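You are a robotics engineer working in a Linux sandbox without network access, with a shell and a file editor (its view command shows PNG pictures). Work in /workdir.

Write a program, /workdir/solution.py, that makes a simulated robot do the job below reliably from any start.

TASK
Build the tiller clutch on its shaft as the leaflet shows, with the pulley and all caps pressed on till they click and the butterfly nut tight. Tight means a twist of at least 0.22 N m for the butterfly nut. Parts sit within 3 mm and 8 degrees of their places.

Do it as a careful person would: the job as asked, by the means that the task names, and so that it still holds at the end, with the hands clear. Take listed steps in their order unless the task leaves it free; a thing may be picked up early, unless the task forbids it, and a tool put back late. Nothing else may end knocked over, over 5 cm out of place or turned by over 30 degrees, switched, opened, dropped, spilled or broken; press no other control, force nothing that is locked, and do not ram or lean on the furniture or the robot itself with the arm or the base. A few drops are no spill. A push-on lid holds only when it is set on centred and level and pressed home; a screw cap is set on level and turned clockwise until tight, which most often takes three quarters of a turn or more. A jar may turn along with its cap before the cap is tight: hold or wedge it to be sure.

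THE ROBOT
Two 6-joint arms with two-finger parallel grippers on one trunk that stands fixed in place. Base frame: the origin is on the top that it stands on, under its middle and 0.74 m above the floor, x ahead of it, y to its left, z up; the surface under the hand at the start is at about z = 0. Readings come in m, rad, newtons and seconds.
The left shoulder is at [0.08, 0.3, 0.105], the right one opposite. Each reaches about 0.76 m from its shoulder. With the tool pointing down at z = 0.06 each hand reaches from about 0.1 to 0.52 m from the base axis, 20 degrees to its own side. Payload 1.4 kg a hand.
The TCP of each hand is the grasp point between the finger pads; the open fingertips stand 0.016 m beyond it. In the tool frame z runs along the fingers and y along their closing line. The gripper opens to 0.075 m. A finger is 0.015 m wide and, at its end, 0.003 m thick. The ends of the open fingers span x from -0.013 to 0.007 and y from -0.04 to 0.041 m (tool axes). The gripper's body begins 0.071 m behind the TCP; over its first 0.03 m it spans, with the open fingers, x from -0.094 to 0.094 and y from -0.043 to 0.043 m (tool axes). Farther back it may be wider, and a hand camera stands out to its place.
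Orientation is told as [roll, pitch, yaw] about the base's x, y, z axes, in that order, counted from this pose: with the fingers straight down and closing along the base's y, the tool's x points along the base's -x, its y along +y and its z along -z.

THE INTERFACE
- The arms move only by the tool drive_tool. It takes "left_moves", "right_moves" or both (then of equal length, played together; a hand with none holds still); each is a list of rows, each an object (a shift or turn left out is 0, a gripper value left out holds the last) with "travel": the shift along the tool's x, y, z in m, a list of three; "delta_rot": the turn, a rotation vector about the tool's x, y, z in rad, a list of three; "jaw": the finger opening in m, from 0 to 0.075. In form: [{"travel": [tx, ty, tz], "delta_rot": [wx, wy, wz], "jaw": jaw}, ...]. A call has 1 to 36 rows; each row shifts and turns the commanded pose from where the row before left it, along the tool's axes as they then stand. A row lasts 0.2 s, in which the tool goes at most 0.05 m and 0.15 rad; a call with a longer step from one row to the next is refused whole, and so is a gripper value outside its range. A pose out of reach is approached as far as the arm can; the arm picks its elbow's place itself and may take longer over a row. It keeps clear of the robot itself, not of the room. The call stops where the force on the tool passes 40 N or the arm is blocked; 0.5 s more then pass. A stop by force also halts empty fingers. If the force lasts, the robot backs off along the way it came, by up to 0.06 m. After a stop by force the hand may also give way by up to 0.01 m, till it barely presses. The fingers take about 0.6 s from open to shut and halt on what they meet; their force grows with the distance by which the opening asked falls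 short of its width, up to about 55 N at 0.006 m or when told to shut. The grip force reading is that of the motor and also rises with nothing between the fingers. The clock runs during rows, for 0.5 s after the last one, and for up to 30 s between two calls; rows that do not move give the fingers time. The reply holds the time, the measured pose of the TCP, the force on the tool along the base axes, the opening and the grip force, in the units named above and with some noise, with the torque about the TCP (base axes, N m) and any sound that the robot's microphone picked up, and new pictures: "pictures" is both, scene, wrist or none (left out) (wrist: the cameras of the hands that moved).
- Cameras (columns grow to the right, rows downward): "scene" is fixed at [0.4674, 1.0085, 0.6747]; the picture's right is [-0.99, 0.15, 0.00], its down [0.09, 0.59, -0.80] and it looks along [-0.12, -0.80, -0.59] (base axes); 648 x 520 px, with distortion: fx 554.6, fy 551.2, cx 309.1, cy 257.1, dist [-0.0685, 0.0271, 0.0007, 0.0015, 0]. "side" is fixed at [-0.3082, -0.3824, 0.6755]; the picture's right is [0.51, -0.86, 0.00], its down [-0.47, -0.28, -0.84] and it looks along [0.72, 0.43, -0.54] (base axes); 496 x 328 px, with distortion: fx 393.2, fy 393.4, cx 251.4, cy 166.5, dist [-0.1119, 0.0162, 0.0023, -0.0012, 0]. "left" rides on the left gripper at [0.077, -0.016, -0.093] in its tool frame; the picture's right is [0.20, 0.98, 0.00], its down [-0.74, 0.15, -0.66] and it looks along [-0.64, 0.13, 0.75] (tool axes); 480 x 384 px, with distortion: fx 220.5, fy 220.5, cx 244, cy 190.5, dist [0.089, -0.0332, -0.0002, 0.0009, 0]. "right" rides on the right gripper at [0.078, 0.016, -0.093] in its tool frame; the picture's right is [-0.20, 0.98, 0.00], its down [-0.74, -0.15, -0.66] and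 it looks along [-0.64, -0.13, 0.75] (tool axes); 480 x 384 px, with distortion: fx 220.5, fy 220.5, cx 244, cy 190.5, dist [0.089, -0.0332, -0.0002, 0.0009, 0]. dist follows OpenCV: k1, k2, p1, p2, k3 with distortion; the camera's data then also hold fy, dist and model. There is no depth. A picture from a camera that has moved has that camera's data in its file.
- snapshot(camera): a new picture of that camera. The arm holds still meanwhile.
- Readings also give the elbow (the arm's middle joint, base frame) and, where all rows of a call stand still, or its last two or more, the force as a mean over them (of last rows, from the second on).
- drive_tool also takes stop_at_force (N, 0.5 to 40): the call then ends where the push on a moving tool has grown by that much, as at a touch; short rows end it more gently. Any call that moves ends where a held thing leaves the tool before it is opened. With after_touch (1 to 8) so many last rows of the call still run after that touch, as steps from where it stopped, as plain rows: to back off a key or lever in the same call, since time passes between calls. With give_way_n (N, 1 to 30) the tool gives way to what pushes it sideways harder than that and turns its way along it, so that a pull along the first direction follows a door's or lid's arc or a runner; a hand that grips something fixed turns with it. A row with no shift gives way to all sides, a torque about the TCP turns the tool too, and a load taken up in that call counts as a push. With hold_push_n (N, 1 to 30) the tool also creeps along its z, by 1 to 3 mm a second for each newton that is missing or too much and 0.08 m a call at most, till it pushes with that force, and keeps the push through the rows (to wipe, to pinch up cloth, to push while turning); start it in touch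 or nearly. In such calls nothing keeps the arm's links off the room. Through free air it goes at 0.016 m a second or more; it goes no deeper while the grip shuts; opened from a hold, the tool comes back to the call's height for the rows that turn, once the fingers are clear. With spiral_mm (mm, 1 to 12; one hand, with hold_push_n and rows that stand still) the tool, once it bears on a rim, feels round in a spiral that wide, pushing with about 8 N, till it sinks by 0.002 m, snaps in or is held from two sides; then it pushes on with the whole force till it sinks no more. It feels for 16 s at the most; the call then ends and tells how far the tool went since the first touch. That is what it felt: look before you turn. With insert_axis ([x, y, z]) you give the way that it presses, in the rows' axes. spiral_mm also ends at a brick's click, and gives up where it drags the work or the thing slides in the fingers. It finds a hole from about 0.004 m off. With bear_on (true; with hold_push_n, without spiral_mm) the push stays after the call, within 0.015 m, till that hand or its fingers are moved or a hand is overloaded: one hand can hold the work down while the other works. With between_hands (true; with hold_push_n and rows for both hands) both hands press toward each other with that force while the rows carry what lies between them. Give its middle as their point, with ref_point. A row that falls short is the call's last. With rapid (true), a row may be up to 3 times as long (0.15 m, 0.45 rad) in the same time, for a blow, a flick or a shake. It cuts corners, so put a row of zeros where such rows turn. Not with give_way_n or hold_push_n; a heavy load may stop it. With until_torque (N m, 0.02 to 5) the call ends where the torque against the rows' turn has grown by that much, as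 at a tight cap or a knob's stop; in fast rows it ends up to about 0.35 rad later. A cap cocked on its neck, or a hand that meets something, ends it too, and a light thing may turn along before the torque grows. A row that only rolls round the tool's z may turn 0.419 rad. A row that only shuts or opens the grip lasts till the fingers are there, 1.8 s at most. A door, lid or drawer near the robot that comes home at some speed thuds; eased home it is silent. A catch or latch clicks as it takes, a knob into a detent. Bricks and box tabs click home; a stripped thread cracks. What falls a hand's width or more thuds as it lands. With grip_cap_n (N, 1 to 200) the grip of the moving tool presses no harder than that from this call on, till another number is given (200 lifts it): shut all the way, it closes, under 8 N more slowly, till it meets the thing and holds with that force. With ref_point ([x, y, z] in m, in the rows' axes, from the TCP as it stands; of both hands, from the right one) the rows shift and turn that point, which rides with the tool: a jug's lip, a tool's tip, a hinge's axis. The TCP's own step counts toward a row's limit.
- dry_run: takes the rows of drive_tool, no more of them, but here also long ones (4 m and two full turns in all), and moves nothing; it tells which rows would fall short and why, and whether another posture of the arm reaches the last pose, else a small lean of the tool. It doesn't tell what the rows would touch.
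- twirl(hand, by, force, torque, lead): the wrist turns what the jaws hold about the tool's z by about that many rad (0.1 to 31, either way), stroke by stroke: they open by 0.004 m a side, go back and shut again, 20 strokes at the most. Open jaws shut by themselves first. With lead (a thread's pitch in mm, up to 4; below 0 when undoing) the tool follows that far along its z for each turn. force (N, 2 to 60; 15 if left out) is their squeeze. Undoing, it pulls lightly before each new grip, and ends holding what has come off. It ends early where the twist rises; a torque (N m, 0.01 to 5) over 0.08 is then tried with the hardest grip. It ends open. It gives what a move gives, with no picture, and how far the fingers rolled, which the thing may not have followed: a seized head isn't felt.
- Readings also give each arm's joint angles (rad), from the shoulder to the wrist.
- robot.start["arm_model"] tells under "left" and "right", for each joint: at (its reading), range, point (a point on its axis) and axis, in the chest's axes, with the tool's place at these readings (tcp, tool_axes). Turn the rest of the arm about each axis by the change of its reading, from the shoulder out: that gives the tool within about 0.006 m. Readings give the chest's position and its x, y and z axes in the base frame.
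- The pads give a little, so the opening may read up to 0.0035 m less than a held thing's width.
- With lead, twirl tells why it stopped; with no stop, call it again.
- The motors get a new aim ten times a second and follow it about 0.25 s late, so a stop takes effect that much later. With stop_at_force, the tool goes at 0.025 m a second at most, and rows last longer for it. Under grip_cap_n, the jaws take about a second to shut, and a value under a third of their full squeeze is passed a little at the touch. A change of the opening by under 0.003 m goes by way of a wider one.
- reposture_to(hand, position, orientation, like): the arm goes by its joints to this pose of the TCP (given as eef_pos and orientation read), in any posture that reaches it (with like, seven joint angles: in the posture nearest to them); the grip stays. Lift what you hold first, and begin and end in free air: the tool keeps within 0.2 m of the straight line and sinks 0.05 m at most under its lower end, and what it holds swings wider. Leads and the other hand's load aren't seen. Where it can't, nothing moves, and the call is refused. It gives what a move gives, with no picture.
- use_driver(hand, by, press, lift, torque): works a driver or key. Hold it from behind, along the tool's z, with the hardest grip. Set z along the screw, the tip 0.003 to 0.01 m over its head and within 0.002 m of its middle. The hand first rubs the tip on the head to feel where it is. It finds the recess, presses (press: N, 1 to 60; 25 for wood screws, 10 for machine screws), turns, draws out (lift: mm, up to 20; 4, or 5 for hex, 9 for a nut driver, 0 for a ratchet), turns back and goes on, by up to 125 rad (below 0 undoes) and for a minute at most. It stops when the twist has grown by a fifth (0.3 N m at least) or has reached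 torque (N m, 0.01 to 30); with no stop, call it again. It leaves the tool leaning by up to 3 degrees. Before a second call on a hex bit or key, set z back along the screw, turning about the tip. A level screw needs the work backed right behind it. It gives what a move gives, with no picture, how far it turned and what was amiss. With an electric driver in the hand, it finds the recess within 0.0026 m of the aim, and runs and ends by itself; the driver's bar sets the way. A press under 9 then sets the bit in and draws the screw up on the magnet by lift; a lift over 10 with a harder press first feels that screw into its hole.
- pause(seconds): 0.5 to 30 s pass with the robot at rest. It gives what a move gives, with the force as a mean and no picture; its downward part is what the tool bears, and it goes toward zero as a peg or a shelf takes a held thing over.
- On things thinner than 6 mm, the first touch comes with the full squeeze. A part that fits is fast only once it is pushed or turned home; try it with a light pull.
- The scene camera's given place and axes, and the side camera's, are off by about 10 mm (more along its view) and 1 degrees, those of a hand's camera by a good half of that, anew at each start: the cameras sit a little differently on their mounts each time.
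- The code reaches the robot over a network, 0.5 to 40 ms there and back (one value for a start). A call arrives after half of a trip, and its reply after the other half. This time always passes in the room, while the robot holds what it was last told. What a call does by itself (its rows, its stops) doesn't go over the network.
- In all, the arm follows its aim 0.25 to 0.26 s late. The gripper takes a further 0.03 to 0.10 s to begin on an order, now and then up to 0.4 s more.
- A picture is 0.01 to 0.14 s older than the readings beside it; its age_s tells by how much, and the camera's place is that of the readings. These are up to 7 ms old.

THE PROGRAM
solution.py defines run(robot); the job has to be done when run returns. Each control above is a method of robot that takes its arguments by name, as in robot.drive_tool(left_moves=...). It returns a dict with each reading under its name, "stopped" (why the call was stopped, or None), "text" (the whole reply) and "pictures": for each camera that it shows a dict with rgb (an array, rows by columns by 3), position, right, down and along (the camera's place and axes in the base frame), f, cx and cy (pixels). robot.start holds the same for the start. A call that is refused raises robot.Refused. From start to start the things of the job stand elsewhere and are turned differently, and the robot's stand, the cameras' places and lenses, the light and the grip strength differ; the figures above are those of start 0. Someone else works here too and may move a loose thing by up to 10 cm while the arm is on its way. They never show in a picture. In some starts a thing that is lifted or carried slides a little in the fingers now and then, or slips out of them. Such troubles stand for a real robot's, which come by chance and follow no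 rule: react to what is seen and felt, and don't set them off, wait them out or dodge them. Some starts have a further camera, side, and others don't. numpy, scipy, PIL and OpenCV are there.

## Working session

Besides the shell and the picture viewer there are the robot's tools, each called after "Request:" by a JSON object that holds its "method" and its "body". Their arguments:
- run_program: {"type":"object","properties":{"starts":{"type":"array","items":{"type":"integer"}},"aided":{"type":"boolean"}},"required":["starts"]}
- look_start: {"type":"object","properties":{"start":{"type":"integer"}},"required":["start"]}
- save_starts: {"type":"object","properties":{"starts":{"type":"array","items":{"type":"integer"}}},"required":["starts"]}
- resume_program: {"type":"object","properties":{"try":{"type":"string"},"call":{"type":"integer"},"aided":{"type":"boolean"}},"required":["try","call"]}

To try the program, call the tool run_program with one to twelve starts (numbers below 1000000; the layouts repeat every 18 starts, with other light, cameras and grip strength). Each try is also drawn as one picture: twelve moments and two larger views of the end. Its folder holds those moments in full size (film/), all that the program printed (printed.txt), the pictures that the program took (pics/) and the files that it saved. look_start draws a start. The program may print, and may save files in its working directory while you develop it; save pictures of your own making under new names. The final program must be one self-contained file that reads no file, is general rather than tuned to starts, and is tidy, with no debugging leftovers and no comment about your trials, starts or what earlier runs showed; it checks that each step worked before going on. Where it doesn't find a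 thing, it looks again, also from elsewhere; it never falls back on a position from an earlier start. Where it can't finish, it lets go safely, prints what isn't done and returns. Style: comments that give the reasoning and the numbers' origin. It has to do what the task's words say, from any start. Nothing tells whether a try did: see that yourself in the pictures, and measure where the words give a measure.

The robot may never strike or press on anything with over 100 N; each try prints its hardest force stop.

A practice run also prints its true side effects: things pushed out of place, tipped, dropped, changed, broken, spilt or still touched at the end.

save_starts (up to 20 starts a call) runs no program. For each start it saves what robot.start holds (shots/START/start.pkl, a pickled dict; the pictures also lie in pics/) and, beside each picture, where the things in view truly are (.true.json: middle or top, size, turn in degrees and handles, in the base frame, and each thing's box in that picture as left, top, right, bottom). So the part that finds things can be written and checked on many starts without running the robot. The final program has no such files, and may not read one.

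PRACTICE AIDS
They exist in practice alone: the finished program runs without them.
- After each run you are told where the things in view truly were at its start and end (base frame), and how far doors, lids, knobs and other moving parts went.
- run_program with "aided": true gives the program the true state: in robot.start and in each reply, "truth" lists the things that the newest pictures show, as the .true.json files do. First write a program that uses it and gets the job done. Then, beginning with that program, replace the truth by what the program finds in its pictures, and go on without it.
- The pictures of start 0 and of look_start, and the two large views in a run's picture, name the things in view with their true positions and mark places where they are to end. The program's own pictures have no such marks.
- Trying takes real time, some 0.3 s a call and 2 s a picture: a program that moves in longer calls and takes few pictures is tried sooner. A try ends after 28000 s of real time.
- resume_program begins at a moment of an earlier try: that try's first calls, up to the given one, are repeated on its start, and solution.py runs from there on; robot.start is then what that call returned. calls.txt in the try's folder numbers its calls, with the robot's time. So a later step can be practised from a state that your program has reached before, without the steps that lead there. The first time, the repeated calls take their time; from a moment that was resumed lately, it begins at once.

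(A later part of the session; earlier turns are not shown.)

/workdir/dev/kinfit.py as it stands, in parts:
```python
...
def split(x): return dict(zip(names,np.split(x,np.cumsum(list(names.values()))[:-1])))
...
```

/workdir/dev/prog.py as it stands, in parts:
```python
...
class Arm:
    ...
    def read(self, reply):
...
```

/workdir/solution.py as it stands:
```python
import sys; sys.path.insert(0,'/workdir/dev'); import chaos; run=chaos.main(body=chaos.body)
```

```bash
cd /workdir && cat src/20_shapes.py src/30_views.py src/60_room.py
```

```text
# --------------------------------------------------------------------------------------------
# Shapes. A shape is a function that tells which edges are seen from an eye, all in mm in the
# thing's own frame. An edge is a row: a point, the direction of the edge (the thing lies to
# its left as seen from the eye) and the kind of contrast to expect across it.
# --------------------------------------------------------------------------------------------

# MOUTH is the rim of the hole in a cap, which is darker inside.
ANY, WARMER, BRIGHTER, DARKER, MOUTH = range(5)


def circle(radius, x=0.0, y=0.0):
    return arc(radius, 0, 360, 36, x, y)[:-1]


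def arc(radius, first, last, pieces, x=0.0, y=0.0):
    angle = np.linspace(first, last, pieces + 1) * DEG
    return np.c_[x + radius * np.cos(angle), y + radius * np.sin(angle)]


def rectangle(half_x, half_y, x=0.0):
    return np.array([[1, 1], [-1, 1], [-1, -1], [1, -1]]) * [half_x, half_y] + [x, 0.0]


def strokes(starts, ends, kind, gap=1.5):
    """Edge points spread evenly over some straight lines, about gap apart."""
    starts, ends = np.reshape(starts, (-1, 3)), np.reshape(ends, (-1, 3))
    marks = np.r_[0, np.cumsum(length(ends - starts))]
    count = int(np.ceil(marks[-1] / gap))
    along = (np.arange(count) + 0.5) * marks[-1] / max(count, 1)
    line = np.searchsorted(marks, along) - 1
    way = unit(ends - starts)[line]
    return np.c_[starts[line] + way * (along - marks[line])[:, None], way, np.full(count, kind)]


def loop(outline, z, kind, gap=1.5):
    """All of a level, counter-clockwise outline."""
    corners = np.c_[outline, np.full(len(outline), z)]
    return strokes(corners, np.roll(corners, -1, 0), kind, gap)


def facing(eye, edges):
    """Which points of a loop lie on walls that are turned toward the eye."""
    toward = eye - edges[:, :3]
    return toward[:, X] * edges[:, 4] - toward[:, Y] * edges[:, 3] > 0


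def from_side(eye, edges):
    """A level loop as it runs for an eye that may be under it."""
    edges[eye[Z] < edges[:, Z], 3:6] *= -1
    return edges


def prism(eye, outline, low, high, kind, chamfer=0.0, gap=1.5):
    """The silhouette of an upright prism whose upper edge may be chamfered."""
    foot, head = loop(outline, low, kind, gap), loop(outline, high - chamfer, kind, gap)
    foot = foot[facing(eye, foot) == (eye[Z] > low)]
    head = head[facing(eye, head) != (eye[Z] > high)]
    # Where the chamfer is turned away from the eye, its upper edge is the one that shows.
    slope = np.c_[head[:, 4], -head[:, 3], np.ones(len(head))]
    hidden = ((eye - head[:, :3]) * slope).sum(1) < 0
    head[hidden, :3] += chamfer * slope[hidden] * [-1, -1, 1]
    corners = np.c_[outline, np.full(len(outline), low)]
    front = facing(eye, np.c_[corners, np.roll(corners, -1, 0) - corners])
    rising, falling = corners[~front & np.roll(front, 1)], corners[front & ~np.roll(front, 1)]
    up = [0, 0, high - chamfer - low]
    flanks = strokes(np.r_[rising, falling + up], np.r_[rising + up, falling], kind, gap)
    return np.r_[from_side(eye, foot), from_side(eye, head), flanks]


def bore(eye, outline, low, high, kind=DARKER, gap=1.2):
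    """The mouth of a hole at the end that the eye sees, unless it is seen nearly edge on."""
    if max(low - eye[Z], eye[Z] - high) < 0.2 * length(eye):
        return np.zeros((0, 7))
    return from_side(eye, loop(outline, high if eye[Z] > high else low, kind, gap))


def posts_in(frame, pose, posts):
    """Upright cylinders that stand in a pose's frame, told in another frame and a little wider."""
    posts = np.array(posts, float)
    x, y, low = (carry(inverse(frame) @ pose, posts[:, [0, 1, 3]] * MM) / MM).T
    return list(zip(x, y, posts[:, 2] + 1.5, low, low + posts[:, 4] - posts[:, 3]))


def unhidden(eye, edges, posts):
    """The edges that are not behind any upright cylinder (x, y, radius, low, high)."""
    posts, points = np.array(posts, float), edges[:, None, :3]
    ray = eye - points + 1e-9
    ends = np.clip([(posts[:, 3] + 0.3 - points[..., Z]) / ray[..., Z], (posts[:, 4] - 0.3 - points[..., Z]) / ray[..., Z]], 0, 1)
    to_axis = posts[:, :2] - points[..., :2]
    nearest = (to_axis * ray[..., :2]).sum(-1) / np.square(ray[..., :2]).sum(-1)
    nearest = np.clip(nearest, ends.min(0), ends.max(0))
    inside = length(to_axis - nearest[..., None] * ray[..., :2]) < posts[:, 2] - 0.3
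    return edges[~(inside & (ends[0] != ends[1])).any(1)]
# --------------------------------------------------------------------------------------------
# Pictures: fitting shapes to them.
# --------------------------------------------------------------------------------------------

# From RGB to brightness, blue against red, and green against purple.
OPPONENT = np.float32([[0.3, 0.5, 0.2], [-0.7, 0.0, 0.7], [-0.35, 0.7, -0.35]])

Fit = namedtuple("Fit", "pose spread information score count")


def sample(image, pixels, method=cv2.INTER_LINEAR):
    pixels = np.float32(pixels)
    return cv2.remap(image, pixels[..., 0], pixels[..., 1], method, borderMode=cv2.BORDER_REPLICATE)


def contrast(change, kind):
    """How strongly a change of colour, going outward over an edge, is of the kind expected."""
    size = length(change)
    choices = [size, np.where(change[..., 1] > 0, size, 0), -change[..., 0], change[..., 0], change[..., 0]]
    return np.choose(kind.astype(int), choices)


class View:
    """A picture with its lens, the camera's pose in the room, and where the hand doesn't hide it."""

    def __init__(self, picture, pose=None):
        self.rgb = np.asarray(picture["rgb"], np.uint8)
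        self.focal = np.array([picture["f"], picture.get("fy", picture["f"])])
        self.centre = np.array([picture["cx"], picture["cy"]])
        self.bend = np.array(picture.get("dist", np.zeros(5)), float)
        if pose is None:
            pose = shift(*picture["position"])
            axes = np.transpose([picture["right"], picture["down"], picture["along"]])
            pose[:3, :3] = Rotation.from_matrix(axes).as_matrix()
        self.pose = pose
        self.colours = cv2.GaussianBlur(np.float32(self.rgb), (0, 0), 0.6) @ OPPONENT.T
        self.clear = np.zeros(self.rgb.shape[:2], np.uint8)
        self.clear[3:-3, 3:-3] = 1

    def pixels(self, pose, points):
        """Where points that are given in the frame pose show in the picture."""
        local = carry(inverse(self.pose) @ pose, points)
        depth = np.maximum(local[..., Z], 1e-4)
        x, y = local[..., X] / depth, local[..., Y] / depth
        # The lens polynomial only holds inside the picture (r2 < 2), so it is frozen beyond.
        r2 = np.minimum(x * x + y * y, 2.5)
        k1, k2, p1, p2, k3 = self.bend
        gain = 1 + r2 * (k1 + r2 * (k2 + r2 * k3)) + 2 * (p1 * y + p2 * x) * (r2 < 2.5)
        return np.stack([x * gain + p2 * r2, y * gain + p1 * r2], -1) * self.focal + self.centre

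    def on_level(self, pixels, z):
        """The points of the room at height z that show at these pixels; NaN above the horizon."""
        lens = np.r_[np.c_[np.diag(self.focal), self.centre], [[0, 0, 1]]]
        rays = cv2.undistortPoints(np.reshape(pixels, (-1, 1, 2)).astype(float), lens, self.bend)[:, 0]
        rays = np.c_[rays, np.ones(len(rays))] @ self.pose[:3, :3].T
        fall = np.where(rays[:, Z] < -0.05, rays[:, Z], np.nan)
        return self.pose[:3, 3] + rays * ((z - self.pose[Z, 3]) / fall)[:, None]

    def shows(self, pixels):
        seen = sample(self.clear, np.reshape(pixels, (-1, pixels.shape[-2], 2)), cv2.INTER_NEAREST)
        return seen.reshape(pixels.shape[:-1]) > 0

    def edges(self, shape, pose):
        """A shape's edges as seen from here, in metres."""
        return shape((inverse(pose) @ self.pose)[:3, 3] / MM) * [MM, MM, MM, 1, 1, 1, 1]

    def trace(self, pose, edges):
        """The pixels of edges and the outward normals there."""
        at = self.pixels(pose, edges[:, :3])
        way = unit(self.pixels(pose, edges[:, :3] + 1e-4 * edges[:, 3:6]) - at)
        return at, way[..., ::-1] * [-1, 1]

    def scan(self, shape, poses, blur=1.2):
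        """A rough score for each of many poses that differ too little to show other edges."""
        edges = self.edges(shape, poses[len(poses) // 2])
        if not len(edges):
            return np.zeros(len(poses))
        edges = edges[:: len(edges) // 100 + 1]
        at, normal = self.trace(poses, edges)
        soft = cv2.GaussianBlur(self.colours, (0, 0), blur)
        change = sample(soft, at + blur * normal) - sample(soft, at - blur * normal)
        strength = contrast(change, edges[:, 6])
        seen = self.shows(at)
        return (seen * strength / (abs(strength) + 15)).sum(1) / np.maximum(seen.sum(1), 0.6 * seen.shape[1])

    def match(self, at, normal, kind, reach):
        """For each edge point: how many pixels outward the picture's edge lies, and its weight."""
        steps = np.arange(-reach - 1, reach + 1.01, 0.5)
        across = at[:, None] + steps[:, None] * normal[:, None]
        beside = 0.7 * normal[:, None, ::-1] * [1, -1]
        profile = sum(sample(self.colours, across + side * beside, cv2.INTER_CUBIC) for side in (-1, 1)) / 2
        strength = contrast(profile[:, 2:] - profile[:, :-2], kind[:, None])
        before, here, after = strength[:, :-2], strength[:, 1:-1], strength[:, 2:]
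        nearness = np.exp(-((steps[2:-2] / reach) ** 2))
        merit = np.where((here >= before) & (here > after) & (here > 3), np.minimum(here, 40), 0) * nearness
        best = np.arange(len(at)), merit.argmax(1)
        before, here, after = before[best], here[best], after[best]
        offset = steps[2:-2][best[1]] + 0.25 * (before - after) / np.minimum(before - 2 * here + after, -1e-6)
        found = merit[best] > 0
        return np.where(found, offset, 0), np.where(found, here**2 / (here**2 + 64), 0)

    def fit(self, shape, guess, doubt, reaches=(5, 3, 2, 2), first=None):
        """Fits a shape's pose to the picture, given a guess with the covariance doubt.

        The score is the share of the shape's visible edges that the picture bears out.
        """
        prior = np.linalg.inv(doubt + 1e-12 * np.eye(6))
        pose = guess if first is None else first
        for reach in reaches:
            edges = self.edges(shape, pose)
            at, normal = self.trace(pose, edges)
            seen = self.shows(at) if len(at) else np.zeros(0, bool)
            if seen.sum() < 8:
                return Fit(guess, doubt, np.zeros((6, 6)), 0.0, 0)
            edges, at, normal = edges[seen], at[seen], normal[seen]
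            offset, weight = self.match(at, normal, edges[:, 6], reach)
            moved = self.pixels(pose @ shift(*(1e-6 * np.eye(3))), edges[:, :3])
            gain = ((moved - at) * normal).sum(-1).T / 1e-6
            gain = np.c_[gain, np.cross(edges[:, :3], gain)]
            pull, step = prior @ between(guess, pose), np.zeros(6)
            for tolerance in reach * np.array([1, 0.5, 0.3, 0.25]):
                trust = weight / (1 + ((offset - gain @ step) / tolerance) ** 2)
                information = (gain.T * trust) @ gain / EDGE_NOISE**2
                step = np.linalg.solve(information + prior, gain.T @ (trust * offset) / EDGE_NOISE**2 - pull)
            pose = pose @ motion(step)
        score = np.mean(weight * np.exp(-(((offset - gain @ step) / 0.9) ** 2)))
        return Fit(pose, np.linalg.inv(information + prior), information, score, len(at))


# Edges are found to 0.25 px, but neighbours err alike, so each one counts for less.
EDGE_NOISE = 0.7
# --------------------------------------------------------------------------------------------
# Keeping clear. The arms are sets of balls; all else is boxes with rounded upright edges.
# --------------------------------------------------------------------------------------------

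Solid = namedtuple("Solid", "pose half rounding")

# On free moves the soft arm strays up to 12 mm from its path.
TRAVEL_GAP = 0.02


def box(pose, xs, ys, zs):
    """A box between these limits (mm) in the frame pose."""
    limits = np.array([xs, ys, zs]) * MM
    return Solid(pose @ shift(*limits.mean(1)), np.ptp(limits, axis=1) / 2, 0.0)


def cylinder(pose, x, y, radius, low, high):
    return box(pose, (x, x), (y, y), (low, high))._replace(rounding=radius * MM)


def distance_to(solid, points):
    beyond = abs(carry(inverse(solid.pose), points)) - solid.half
    sideways = length(np.maximum(beyond[:, :2], 0)) + np.minimum(beyond[:, :2].max(1), 0) - solid.rounding
    beyond = np.c_[sideways, beyond[:, Z]]
    return length(np.maximum(beyond, 0)) + np.minimum(beyond.max(1), 0)


def mast_solids(daring):
    """The mast that leans back between the arms."""
    return [
        cylinder(np.eye(4), 0, 0, 52 - daring / 4, 0, 35),
        cylinder(np.eye(4), 0, 0, 42 - daring, 0, 90),
        cylinder(shift(z=0.07) @ turn(Y, -MAST_LEAN), 0, 0, 28 - daring, 0, 700),
    ]


MAST_LEAN = 17 * DEG


def slab(top):
    """The table, and all over it up to this height (mm)."""
    return box(np.eye(4), (-2000, 2000), (-2000, 2000), (-1000, top))


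def foot_solids(arm):
    """An arm's foot and its plate, as large as the robot's own guard against itself takes them."""
    foot = FEET[arm.side]
    return [cylinder(foot, 0, 0, 70 - arm.link.daring, -105, 22), box(foot, (-45, 45), (-112, 112), (-105, -45))]


def bench_solids(base):
    """The wall and its lamp. The base is bolted to the bench, so they are measured from it."""
    lamp = base @ shift(0.25, -0.33, 0.4) @ turn(Y, -62 * DEG)
    return [
        box(base, (440, 1500), (-2000, 2000), (0, 2000)),
        cylinder(lamp, 0, 0, 100, -30, 65),
        box(base, (260, 440), (-420, -240), (305, 470)),
    ]


def leaflet_solids(leaflet, spare):
    """The sheet and its foot, with so many mm to spare."""
    sides = (-210 - spare, 210 + spare)
    return [
        box(leaflet @ SHEET, sides, (-3, SHEET_HEIGHT + 3), (-4 - 1.5 * spare, 0.7 * spare)),
        box(leaflet, sides, (-97, 97), (0, 8)),
    ]


def link_balls(arm, opening):
    """For each link, balls (x, y, z, radius) that cover it with some 5 mm to spare.

    The fingers get nothing to spare, since they have to go close to things.
    """
    upper = [(0, 0, z, 46) for z in (20, 70, 120, 170, 220)] + [(0, 0, 264, 54)]
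    fore = [(-35, 0, 30, 50)] + [(-60, 0, z, 42) for z in (65, 100, 135, 170, 205)]
    wrist = [(0, 0, 0, 49), (0, 0, 37, 40), (-50, 0, 45, 38), (-68, 0, 74, 46)]
    hand = [(0, 0, z, 35) for z in (0, 28, 56)]
    side = np.sign(arm.mount[Y, 3])
    tool = [(x, y, -76, 18) for x in (-82, -58, -33, -8) for y in (-33, -11, 11, 33)]
    tool += [(x, side * (6 + x / 8), -114, 14) for x in (0, 22, 44, 66)] + [(89, side * 18, -107, 23)]
    sections = finger_corners(opening, np.array([14.4, 10, 5, 0, -7, -14, -22, -31, -42, -55]))[0] / MM
    for (front, inner, z), (_, outer, _), (back, _, _), _ in sections:
        radius = (outer - inner) / 2
        for x in np.linspace(front - radius, back + radius, 2 + int((front - back) / max(12, 3 * radius))):
            tool += [(x, sign * (inner + radius), z, radius) for sign in (1, -1)]
    return [np.array(balls) * MM for balls in (upper, fore, wrist, hand, tool)]


# Where the balls of the tool and of its fingers begin, in the list of all.
TOOL_BALLS, FINGER_BALLS = 19, 40


def balls_at(arm, q, opening, load=()):
    """The centres (posture, ball, xyz) and radii of an arm's balls; load is points in the tool's frame."""
    balls = link_balls(arm, opening)
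    balls[-1] = np.r_[balls[-1], np.c_[np.reshape(load, (-1, 3)), np.zeros(len(load))]]
    centres = [carry(frame, own[:, :3]) for frame, own in zip(arm.frames(np.reshape(q, (-1, 6))), balls)]
    return np.concatenate(centres, 1), np.concatenate(balls)[:, 3]


def gaps(arm, q, solids, opening, load=(), enough=0.04, alone=False):
    """How far each ball stays from the solids and, unless alone, the other arm, up to enough."""
    centres, radii = balls_at(arm, q, opening, load)
    points, sizes = centres.reshape(-1, 3), np.tile(radii, len(centres))
    gap = np.full(len(points), enough)
    other = next(one for one in arm.link.arms if one is not arm)
    for solid in solids + foot_solids(other):
        reach = abs(solid.pose[:3, :3]) @ (solid.half + [solid.rounding, solid.rounding, 0]) + enough
        near = np.arange(len(points))
        for axis in (Z, Y, X):
            near = near[abs(points[near, axis] - solid.pose[axis, 3]) < reach[axis] + sizes[near]]
        gap[near] = np.minimum(gap[near], distance_to(solid, points[near]) - sizes[near])
    others, other_radii = balls_at(other, other.q, other.opening)
    near = np.flatnonzero(((points > others.min(1) - 0.15) & (points < others.max(1) + 0.15)).all(1))
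    for size in () if alone else (0.025, 0.055):
        tree = cKDTree(others[0][(other_radii > 0.025) == (size > 0.025)])
        gap[near] = np.minimum(gap[near], tree.query(points[near], distance_upper_bound=0.15)[0] - size - sizes[near])
    gap = gap.reshape(centres.shape[:2])
    # The hand must also keep off its own upper arm and the foot under it.
    hand = centres[:, 16:]
    foot = np.min([distance_to(solid, hand.reshape(-1, 3)) for solid in foot_solids(arm)], 0).reshape(hand.shape[:2])
    axis = centres[:, 5:6] - centres[:, :1]
    share = np.clip(((hand - centres[:, :1]) * axis).sum(-1) / np.square(axis).sum(-1), 0, 1)
    upper = length(hand - centres[:, :1] - share[..., None] * axis) - radii[0]
    gap[:, 16:] = np.minimum(gap[:, 16:], np.minimum(foot, upper) - radii[16:])
    return gap


def route(arm, goal, solids, load=(), margin=TRAVEL_GAP):
    """Postures that lead clear of everything to the goal: the shortest way through a random net.

    Where an end lies closer to something than the margin, the way has to lead away from it.
    """
    opening = max(arm.opening, arm.jaw)
    ends = np.array([arm.q, goal])
    end_gaps = gaps(arm, ends, solids, opening, load)

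    def clear(q):
        need = end_gaps - 2 * MM + 0.03 * abs(q[:, None] - ends).max(-1, keepdims=True)
        able = leeway(q) > min(leeway(ends).min(), 0.05) - 0.01
        return able & (gaps(arm, q, solids, opening, load) >= np.minimum(margin, need.min(1))).all(1)

    if clear(densely(ends, 0.03)).all():
        return ends[1:]
    # The likeliest ways out of a tight place are straight up and straight back.
    tools, far = arm.frames(ends)[-1], np.array([[0.02], [0.05], [0.09], [0.14]])
    back = unit((FEET[arm.side] - tools)[:, :2, 3]).T[:, None]
    exits = arm.solve(np.r_[shift(z=far) @ tools, shift(*far * back) @ tools]).reshape(-1, 6)
    random = np.random.default_rng(0)
    for count, scatter in ((60, 0.25), (120, 0.6)):
        share = np.clip(random.uniform(-0.4, 1.4, (count, 1)), 0, 1)
        nodes = ends[0] + share * (ends[1] - ends[0])
        nodes[:, 1:5] += random.uniform(0, 1, (count, 1)) ** 2 * (TUCKED - nodes)[:, 1:5]
        nodes += random.normal(size=nodes.shape) * random.uniform(0, scatter, (count, 1))
        nodes = np.r_[exits, nodes]
        nodes = nodes[leeway(nodes) > 0.08]
        nodes = np.r_[ends, nodes[clear(nodes) & (nodes[:, 2] < 2.9) & (nodes[:, 2] > 0.5)]]
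        cost, proven = length((nodes[:, None] - nodes) * JOINT_COSTS) + 0.05, set()
        while np.isfinite((found := dijkstra(cost, indices=1, return_predecessors=True))[0][0]):
            path = [0]
            while path[-1] != 1:
                path.append(found[1][path[-1]])
            for a, b in zip(path, path[1:]):
                if (a, b) not in proven and not clear(densely(nodes[[a, b]], 0.03)).all():
                    cost[a, b] = cost[b, a] = np.inf
                    break
                proven.add((a, b))
            else:
                return nodes[path[1:]]
    if margin > TRAVEL_GAP / 2:
        return route(arm, goal, solids, load, margin / 2)
    raise Setback(f"the {arm.side} arm finds no clear way")


# Drawn in and up: the hand passes over the leaflet, and stays within 0.25 m of the arm's foot.
TUCKED = np.array([0, -0.55, 1.55, 1.4, 0, 0])
JOINT_COSTS = np.array([1, 1, 0.8, 0.6, 0.5, 0.4])
```

```bash
cd /workdir && cat src/40_arm.py
```

```text
# --------------------------------------------------------------------------------------------
# An arm: where it truly is, how it moves, and what its camera sees.
# --------------------------------------------------------------------------------------------

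# What sets the true hand apart from the read one, and how large each error is on this robot.
ZERO, FOOT, SAG, PLAY, MOUNT = (slice(i, i + 6) for i in range(0, 30, 6))
USUAL_ERRORS = np.zeros(30)
USUAL_ERRORS[SAG] = np.array([0, 0.1, 0.1, 0.15, 0.15, 0]) * DEG
USUAL_ERRORS[PLAY] = np.array([-0.13, -0.03, -0.03, -0.03, -0.07, -0.12]) * DEG
ERROR_SIZES = np.r_[
    np.full(6, 2 * DEG),
    [8 * MM, 8 * MM, 6 * MM, 0.7 * DEG, 0.7 * DEG, 0.01 * DEG],
    np.full(6, 0.1 * DEG),
    np.array([0.08, 0.03, 0.03, 0.05, 0.06, 0.1]) * DEG,
    [6 * MM] * 3 + [0.3 * DEG] * 3,
]
# What this model leaves unexplained at each joint.
JOINT_NOISE = np.array([0.06, 0.05, 0.05, 0.08, 0.08, 0.1]) * DEG
# A motor turns this far to either side while it takes up its gear's play.
PLAY_WIDTH = 0.2 * DEG
# Friction holds each joint this far behind its aim; the motors pull with so many N m per rad.
LAG = np.array([0.25, 0.65, 0.5, 0.3, 0.3, 0.35]) * DEG
STIFFNESS = np.array([80, 80, 80, 40, 15, 15])
# The readings are nearly right in this posture, whatever the joints' zeros are off by.
MIDWAY = posture(shift(0.3) @ DOWNWARD)
LEVERS = np.c_[(links(MIDWAY + 1e-6 * np.eye(6))[-1] - links(MIDWAY)[-1])[:, :2, 3] / 1e-6, np.zeros((6, 4))]
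FEET = {"left": shift(0.06, 0.3, 0.105), "right": shift(0.06, -0.3, 0.105)}


class Setback(Exception):
    """A step didn't work this time."""


class Arm:
    def __init__(self, side, link):
        self.side, self.link = side, link
        self.errors = USUAL_ERRORS.copy()
        self.play = np.zeros(6)
        self.q = None
        self.read(link.robot.start)
        self.mount = inverse(self.told) @ View(link.robot.start["pictures"][side]).pose
        self.aim, self.jaw = self.told, WIDEST
        self.bias, self.burden = np.zeros(6), 0.0
        self.fingers = Fit(np.eye(4), None, np.zeros((6, 6)), 0.0, 0)

    def read(self, reply):
        self.told = shift(*reply[f"{self.side}_eef_pos"])
        self.told[:3, :3] = Rotation.from_euler("xyz", reply[f"{self.side}_orientation"]).as_matrix() @ DOWNWARD[:3, :3]
        angles = np.array(reply[f"{self.side}_joint angles"])
        mirror = 1 if self.side == "right" else -1
        q = (angles[[0, 1, 3, 4, 5, 6]] - [0, 0, 0, 0, np.pi / 2, 0]) * [mirror, 1, 1, 1, mirror, mirror]
        # The joint angles are rounded more coarsely than the position, so it refines them.
        weights = np.array([10, 10, 10, 1, 1, 1])
        miss = between(self.told_tool(q + 1e-5 * np.eye(7, 6)), self.told) * weights
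        gain = (miss[6] - miss[:6]).T / 1e-5
        q = q + np.linalg.solve(gain.T @ gain + 0.1 * np.eye(6), gain.T @ miss[6])
        if self.q is not None:
            self.play = np.clip(self.play + (q - self.q) / PLAY_WIDTH, -1, 1)
        self.q = q
        self.opening = reply[f"{self.side}_opening"]
        self.force = np.array(reply.get(f"{self.side}_mean force", reply[f"{self.side}_contact_force"]))
        self.torque = np.array(reply[f"{self.side}_wrist_torque"])

    def told_tool(self, q):
        return FEET[self.side] @ links(q)[-1]

    def foot(self, errors):
        return FEET[self.side] @ motion(errors[..., FOOT] - errors[..., ZERO] @ LEVERS)

    def frames(self, q, play=0.0, errors=None):
        """The true frames of the links in the room when the motors read q."""
        errors = self.errors if errors is None else errors
        true = q + errors[..., ZERO] + errors[..., SAG] * weight_on_joints(q) + errors[..., PLAY] * play
        foot = self.foot(errors)
        return [foot @ frame for frame in links(true)]

    def camera(self, q, play=0.0, errors=None):
        errors = self.errors if errors is None else errors
        return self.frames(q, play, errors)[-1] @ motion(errors[..., MOUNT]) @ self.mount

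    @property
    def eye(self):
        """The camera's pose in the tool's frame."""
        return motion(self.errors[MOUNT]) @ self.mount

    @property
    def tool(self):
        return self.frames(self.q, self.play)[-1]

    def solve(self, tool):
        """The motor angles that truly bring the tool from where it is to this pose in the room."""
        q = posture(inverse(self.foot(self.errors)) @ tool) - self.errors[ZERO]
        q = q - self.errors[SAG] * weight_on_joints(q)
        ahead = q - self.q - self.errors[PLAY] * self.play
        return q - self.errors[PLAY] * np.clip(self.play + 2 * ahead / PLAY_WIDTH, -1, 1)

    def drive(self, postures=(), rest=0, **options):
        """One call that leads the motors' aim through these postures, then rests so many rows."""
        poses = np.concatenate([[self.aim], self.told_tool(np.reshape(postures, (-1, 6)))])
        poses = np.concatenate([poses[:1], *map(line, poses, poses[1:])] + [poses[-1:]] * rest)
        steps = np.round(between(poses[:-1], poses[1:]), 8).tolist()
        rows = [{"travel": step[:3], "delta_rot": step[3:], "jaw": float(self.jaw)} for step in steps]
        reply = self.link.call("drive_tool", **{f"{self.side}_moves": rows}, **options)
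        stopped = reply["stopped"] or "out of reach" * ("out of reach" in reply["text"])
        self.aim = poses[-1]
        # Either of these sets the aims of both arms back to where their tools are.
        for arm in self.link.arms if stopped else ():
            arm.aim = arm.told
        return stopped

    def set_jaw(self, opening, **options):
        self.jaw = min(max(opening, 0.0), WIDEST)
        self.drive(rest=3, **options)

    def follow(self, path, pace=1.0, free=True):
        """Goes through these postures, easing in and out so that the soft joints don't swing.

        Each joint is aimed ahead by its lag and by what the burden (N) bends it. Half of what a
        free move still misses is kept as a bias for the next.
        """
        path = densely(np.r_[[self.q], path], 0.01)
        poses = self.told_tool(path)
        steps = between(poses[:-1], poses[1:])
        effort = np.max([length(steps[:, :3]) / 0.04, length(steps[:, 3:]) / 0.115, abs(np.diff(path, axis=0)).max(1) / 0.15], 0)
        marks = np.r_[0, np.cumsum(effort / pace)]
        count = int(np.ceil(marks[-1] + min(2, 2 * marks[-1]))) or 1
        speed = np.minimum(1, np.minimum(np.arange(count) + 1, count - np.arange(count)) / 3)
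        stops = np.cumsum(speed) / speed.sum() * marks[-1]
        rows = np.transpose([np.interp(stops, marks, joint) for joint in path.T])
        lag = LAG * np.tanh(np.diff(np.r_[[self.q], rows], axis=0) / (0.02 * DEG))
        aims = rows + lag + self.bias + self.give(rows, -self.burden)
        for batch in np.array_split(np.arange(count), count // 31 + 1):
            stopped = self.drive(aims[batch])
            miss = between(self.told, self.told_tool(rows[batch[-1]]))
            if stopped or free and (length(miss[:3]) > 0.02 or length(miss[3:]) > 0.1):
                raise Setback(f"the {self.side} arm didn't get through ({stopped or 'it fell short'})")
        if free:
            self.bias = np.clip(self.bias + 0.5 * (rows[-1] - self.q), -1.5 * DEG, 1.5 * DEG)

    def slide(self, tool, pace=0.5, free=True):
        """Goes straight to a true pose."""
        path = self.solve(line(self.tool, tool, 0.005))
        if leeway(path).min() < -0.02:
            raise Setback(f"the {self.side} arm can't reach there")
        self.follow(path, pace, free)

    def settle(self, tool):
        """Goes slowly to a true pose in free air, and again while sticking joints leave it over 2 mm off.

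        Gives how far off it is. The bias that builds up against a sticking joint is not kept.
        """
        biases = []
        for _ in range(5):
            self.slide(tool, 0.2)
            biases.append(self.bias)
            off = length((self.tool - tool)[:3, 3])
            if off < 2 * MM:
                break
        self.bias = biases[0]
        return off

    def give(self, q, push):
        """How far beyond postures to aim for the fingertips to push straight down (N).

        Aiming straight below would also push sideways, since the wrist is the softest joint.
        """
        heights = (self.frames(q[..., None, :] + 1e-5 * np.eye(7, 6))[-1] @ shift(z=0.01))[..., Z, 3]
        return push * (heights[..., 6:] - heights[..., :6]) / 1e-5 / STIFFNESS

    def bear(self, push=0.0):
        """Pushes straight down on what the fingers hold; with no push, takes the strain out of the arm."""
        aims = [posture(inverse(FEET[self.side]) @ self.aim), self.q + self.bias + self.give(self.q, push)]
        self.drive(densely(np.array(aims), 0.02)[1:], rest=2)

    def look(self, picture=None):
        view = View(picture or self.link.snapshot(self.side), self.camera(self.q, self.play))
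        view.arm, view.q, view.play = self, self.q, self.play
        corners = finger_corners(self.opening)
        rack = np.transpose(combinations((-94, 8), (-80, 0, 80), (-56, -90))) * MM
        for piece in [rack] + [finger[i : i + 2] for finger in corners for i in range(len(finger) - 1)]:
            outline = cv2.convexHull(np.int32(np.round(view.pixels(self.tool, piece.reshape(-1, 3)))))
            cv2.fillConvexPoly(view.clear, outline, 0)
            cv2.polylines(view.clear, [outline], True, 0, 3)
        return view

    def see_own_fingers(self, picture):
        """Finds how the camera sits on its mount from where the open fingers show."""
        view, shape = View(picture, self.mount), partial(finger_shape, self.opening)
        poses = shift(*combinations(*[np.arange(-18, 18.1, 1.5) * MM] * 3))
        first = poses[view.scan(shape, poses, 1.8).argmax()]
        doubt = spread(ERROR_SIZES[MOUNT][:3], ERROR_SIZES[MOUNT][3:], self.mount)
        fit = view.fit(shape, np.eye(4), doubt, first=first)
        if fit.score > 0.5:
            self.fingers, self.errors[MOUNT] = fit, between(fit.pose, np.eye(4))


def densely(path, step):
    """A path of postures with more of them put in, at most step (rad) apart."""
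    pieces = [np.linspace(a, b, int(abs(b - a).max() / step) + 2)[1:] for a, b in zip(path, path[1:])]
    return np.concatenate([path[:1], *pieces])


def line(first, last, step=0.046):
    """Poses along the straight way from one pose to another, without the first; at most a row apart."""
    move = between(first, last)
    count = int(max(length(move[:3]) / step, length(move[3:]) / (3.2 * step))) + 1
    return first @ motion(np.arange(1, count + 1)[:, None] / count * move)


class Link:
    """The connection to the robot; it keeps both arms' readings up to date and counts the clicks."""

    def __init__(self, robot):
        self.robot = robot
        self.arms = [Arm(side, self) for side in FEET]
        self.clicks = 0
        # How many mm nearer than usual a hand may go to the robot itself, whose own guard stops it short of a touch.
        self.daring = 0

    def call(self, name, **arguments):
        try:
            reply = getattr(self.robot, name)(**arguments)
        except self.robot.Refused as refusal:
            raise Setback(f"{name} was refused: {refusal}") from refusal
        for arm in self.arms:
            if f"{arm.side}_eef_pos" in reply:
                arm.read(reply)
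        # A part snaps as it takes, and pops if it comes off again.
        sounds = str(reply.get("heard"))
        self.clicks += sounds.count("snap") - sounds.count("pop")
        return reply

    def snapshot(self, camera):
        return self.call("snapshot", camera=camera)["pictures"][camera]


Sighting = namedtuple("Sighting", "arm q play pose whitening")


class Calibration:
    """Finds both arms' errors and the base's place together, from pictures of the base."""

    def __init__(self, arms, base):
        self.arms, self.sightings = arms, []
        self.place = np.r_[base[:2, 3], yaw_of(base)]
        self.sizes = np.r_[ERROR_SIZES, ERROR_SIZES, 0.02, 0.02, 5 * DEG]
        self.doubt = np.diag(self.sizes**2)
        self.adjust()

    @property
    def base(self):
        return flat(*self.place)

    def columns(self, arm):
        return np.r_[30 * self.arms.index(arm) + np.arange(30), 60:63]

    def predict(self, arm, q, play):
        """The base's pose in the camera's frame, and how it changes with each unknown."""
        state = np.r_[arm.errors, self.place] + 1e-6 * np.eye(34, 33)[:, None]
        seen = inverse(arm.camera(q, play, state[..., :30])) @ flat(state[..., 30], state[..., 31], state[..., 32])
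        return seen[33], np.moveaxis(between(seen[33], seen[:33]), 0, -1) / 1e-6

    def wobble(self, view):
        """The covariance that the joints' noise gives to the base's pose in a view."""
        seen = inverse(view.arm.camera(view.q + JOINT_NOISE * np.eye(7, 6), view.play)) @ self.base
        moves = between(seen[6], seen[:6])
        return moves.T @ moves + spread(0.1 * MM, 0.02 * DEG)

    def doubt_in(self, view):
        gain, columns = self.predict(view.arm, view.q[None], view.play)[1][0], self.columns(view.arm)
        return gain @ self.doubt[np.ix_(columns, columns)] @ gain.T + self.wobble(view)

    def news(self, arm, q):
        """How much a sight of the base from each posture would tell; from 0.2 m it is good to 0.4 mm."""
        poses, gain = self.predict(arm, q, np.zeros(6))
        columns, far = self.columns(arm), length(poses[:, :3, 3])[:, None] / 0.2
        gain = gain / np.where(np.arange(6) < 3, 0.4 * MM * far**2, 0.12 * DEG * far)[..., None]
        return np.linalg.slogdet(np.eye(6) + gain @ self.doubt[np.ix_(columns, columns)] @ np.swapaxes(gain, 1, 2))[1]

    def add(self, view, fit):
        noise = np.linalg.inv(fit.information + np.eye(6)) + self.wobble(view)
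        whitening = np.linalg.cholesky(np.linalg.inv(noise)).T
        self.sightings.append(Sighting(view.arm, view.q, view.play, inverse(view.pose) @ fit.pose, whitening))
        self.adjust()

    def adjust(self):
        """Least squares over all sightings; those that disagree with the rest count for less."""
        for round_ in range(3):
            state = np.concatenate([arm.errors for arm in self.arms] + [self.place])
            normal = np.diag(self.sizes**-2.0)
            pull = normal @ (np.r_[USUAL_ERRORS, USUAL_ERRORS, self.place] - state)
            for arm in self.arms:
                columns = self.columns(arm)
                mount = columns[MOUNT]
                normal[np.ix_(mount, mount)] += arm.fingers.information
                pull[mount] += arm.fingers.information @ (between(arm.fingers.pose, np.eye(4)) - arm.errors[MOUNT])
                own = [sighting[1:] for sighting in self.sightings if sighting.arm is arm]
                if own:
                    q, play, poses, whitening = map(np.array, zip(*own))
                    seen, gain = self.predict(arm, q, play)
                    miss, gain = (whitening @ between(seen, poses)[..., None])[..., 0], whitening @ gain
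                    trust = 1 / (1 + (round_ > 0) * np.square(miss).sum(1) / 30)
                    normal[np.ix_(columns, columns)] += np.einsum("n,nij,nik->jk", trust, gain, gain)
                    pull[columns] += np.einsum("n,nij,ni->j", trust, gain, miss)
            self.doubt = np.linalg.inv(normal)
            state = state + self.doubt @ pull
            self.place = state[60:]
            for arm in self.arms:
                arm.errors = state[self.columns(arm)[:30]]
```

```bash
cd /workdir && cat > dev/build.py <<'E'
import glob,sys,re
def build(out='/workdir/dev/prog.py'):
    parts=[open(f).read().strip('\n') for f in sorted(glob.glob('/workdir/src/*.py'))]
    if 'solution' in out: parts=[p for p in ('\n'.join(l for l in p.split('\n') if not l.endswith('#D')) for p in parts) if p]
    s='\n\n\n'.join(parts)+'\n'
    open(out,'w').write(s); return s
if __name__=='__main__': build(*sys.argv[1:])
E
python3 dev/build.py; python3 dev/build.py /workdir/solution.py; grep -c '#D' solution.py; grep -n 'note(' solution.py; python3 -c "import solution"; mkdir -p keep; cp -r src keep/src_ctx7; cat dev/harness.py; ls runs | tail -8; ls runs/045_start13 | head -30; df -h /workdir | tail -1
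```

```text
0
from dv import *
import traceback
class Rec:
    def __init__(s,robot,n0=0):
        s._r=robot; s.start=robot.start; s.Refused=robot.Refused; s.log=[dict(robot.start,name='start',args={},tag='')]; s.tag=''; s.n=n0; s.t={}
    def __getattr__(s,name):
        if name.startswith('_'): raise AttributeError(name)
        def f(**k):
            t=time.time(); s.n+=1
            try: r=getattr(s._r,name)(**k)
            except s.Refused as e: s.log.append(dict(name=name,args=k,tag=s.tag,refused=str(e),n=s.n)); raise
            a=s.t.setdefault(name,[0,0]); a[0]+=1; a[1]+=time.time()-t
            s.log.append(dict(r,name=name,args=k,tag=s.tag,n=s.n)); return r
        return f
    def __reduce__(s): return (type(None),())
    def save(s): pickle.dump(s.log,open('log.pkl','wb')); print({k:(a,round(b)) for k,(a,b) in s.t.items()},'cpu',round(time.process_time()))
def extra(r): return [l for l in r.get('text','').split('\n') if l and not l.startswith(('left_','right_','clock','chest','stops so')) and 'joints allow' not in l]
def checkpoint(b,name=''):
    n=b.link.robot.n; pickle.dump(b,open(f'ck{n}.pkl','wb')); print('== ck',n,name)
def kind_named(n): return {k.name:k for k in vars(prog).values() if type(k) is Kind}[n]
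def fallen(i): return FALLEN[i]
Kind.__reduce__=lambda k:(kind_named,(k.name,)) if k.upright is k else (fallen,(FALLEN.index(k),))
def restore(rec,run,n):
    b=pickle.load(open(glob.glob(f'/workdir/runs/{run}*/ck{n}.pkl')[0],'rb')); b.link.robot=rec
    if rec: rec.n=n
    if run<'036': b.calibration.old=b.base; b.calibration.adjust(); b.calibration.adjust(); D=b.base@inverse(b.calibration.old); b.leaflet=D@b.leaflet; [setattr(t,'pose',D@t.pose) for t in b.things]
    if run<'039':
        b.leaflet=leaflet_solids(b.leaflet,5); b.workers=b.arms; b.sure=SURE
        for a in b.arms: a.burden=0
        for t in b.things: t.detours=0
    b.link.daring=0; b.__dict__.setdefault("dropped",None)
    return b
def guarded(f):
    def run(robot):
        rec=Rec(robot)
        try: f(rec)
        except Exception: print(traceback.format_exc()[-900:])
        rec.save()
    return run
class Sim:
    """kinematic stand-in for offline tests"""
    Refused=KeyError
    def __init__(s,st): s.start=st
def track(L,side):
    a=[x for x in Link(Sim(L[0])).arms if x.side==side][0]; C=a.told.copy(); O=[]
    for i,r in enumerate(L):
        rows=r['args'].get(side+'_moves') if 'args' in r else None
        if rows:
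            for w in rows: C=C@motion(w.get('travel',[0]*3)+w.get('delta_rot',[0]*3))
            a.read(r); J=between(a.told_tool(a.q),a.told_tool(a.q+1e-6*np.eye(6)))/1e-6; R=a.told[:3,:3]
            O.append(np.r_[a.q,posture(inverse(FEET[side])@C),-J@np.r_[a.force@R,a.torque@R],i])
    return np.array(O)
044_start3
044_start7
045_start13
045_start2
045_start3
045_start7
045_start86
045_start88
calls.txt
ck122.pkl
ck143.pkl
ck177.pkl
ck36.pkl
ck47.pkl
ck68.pkl
ck97.pkl
film
film.png
log.pkl
notes.pkl
pics
printed.txt
solution.py
trace.txt
/dev/vda        252G  7.4G   74G  10% /
```

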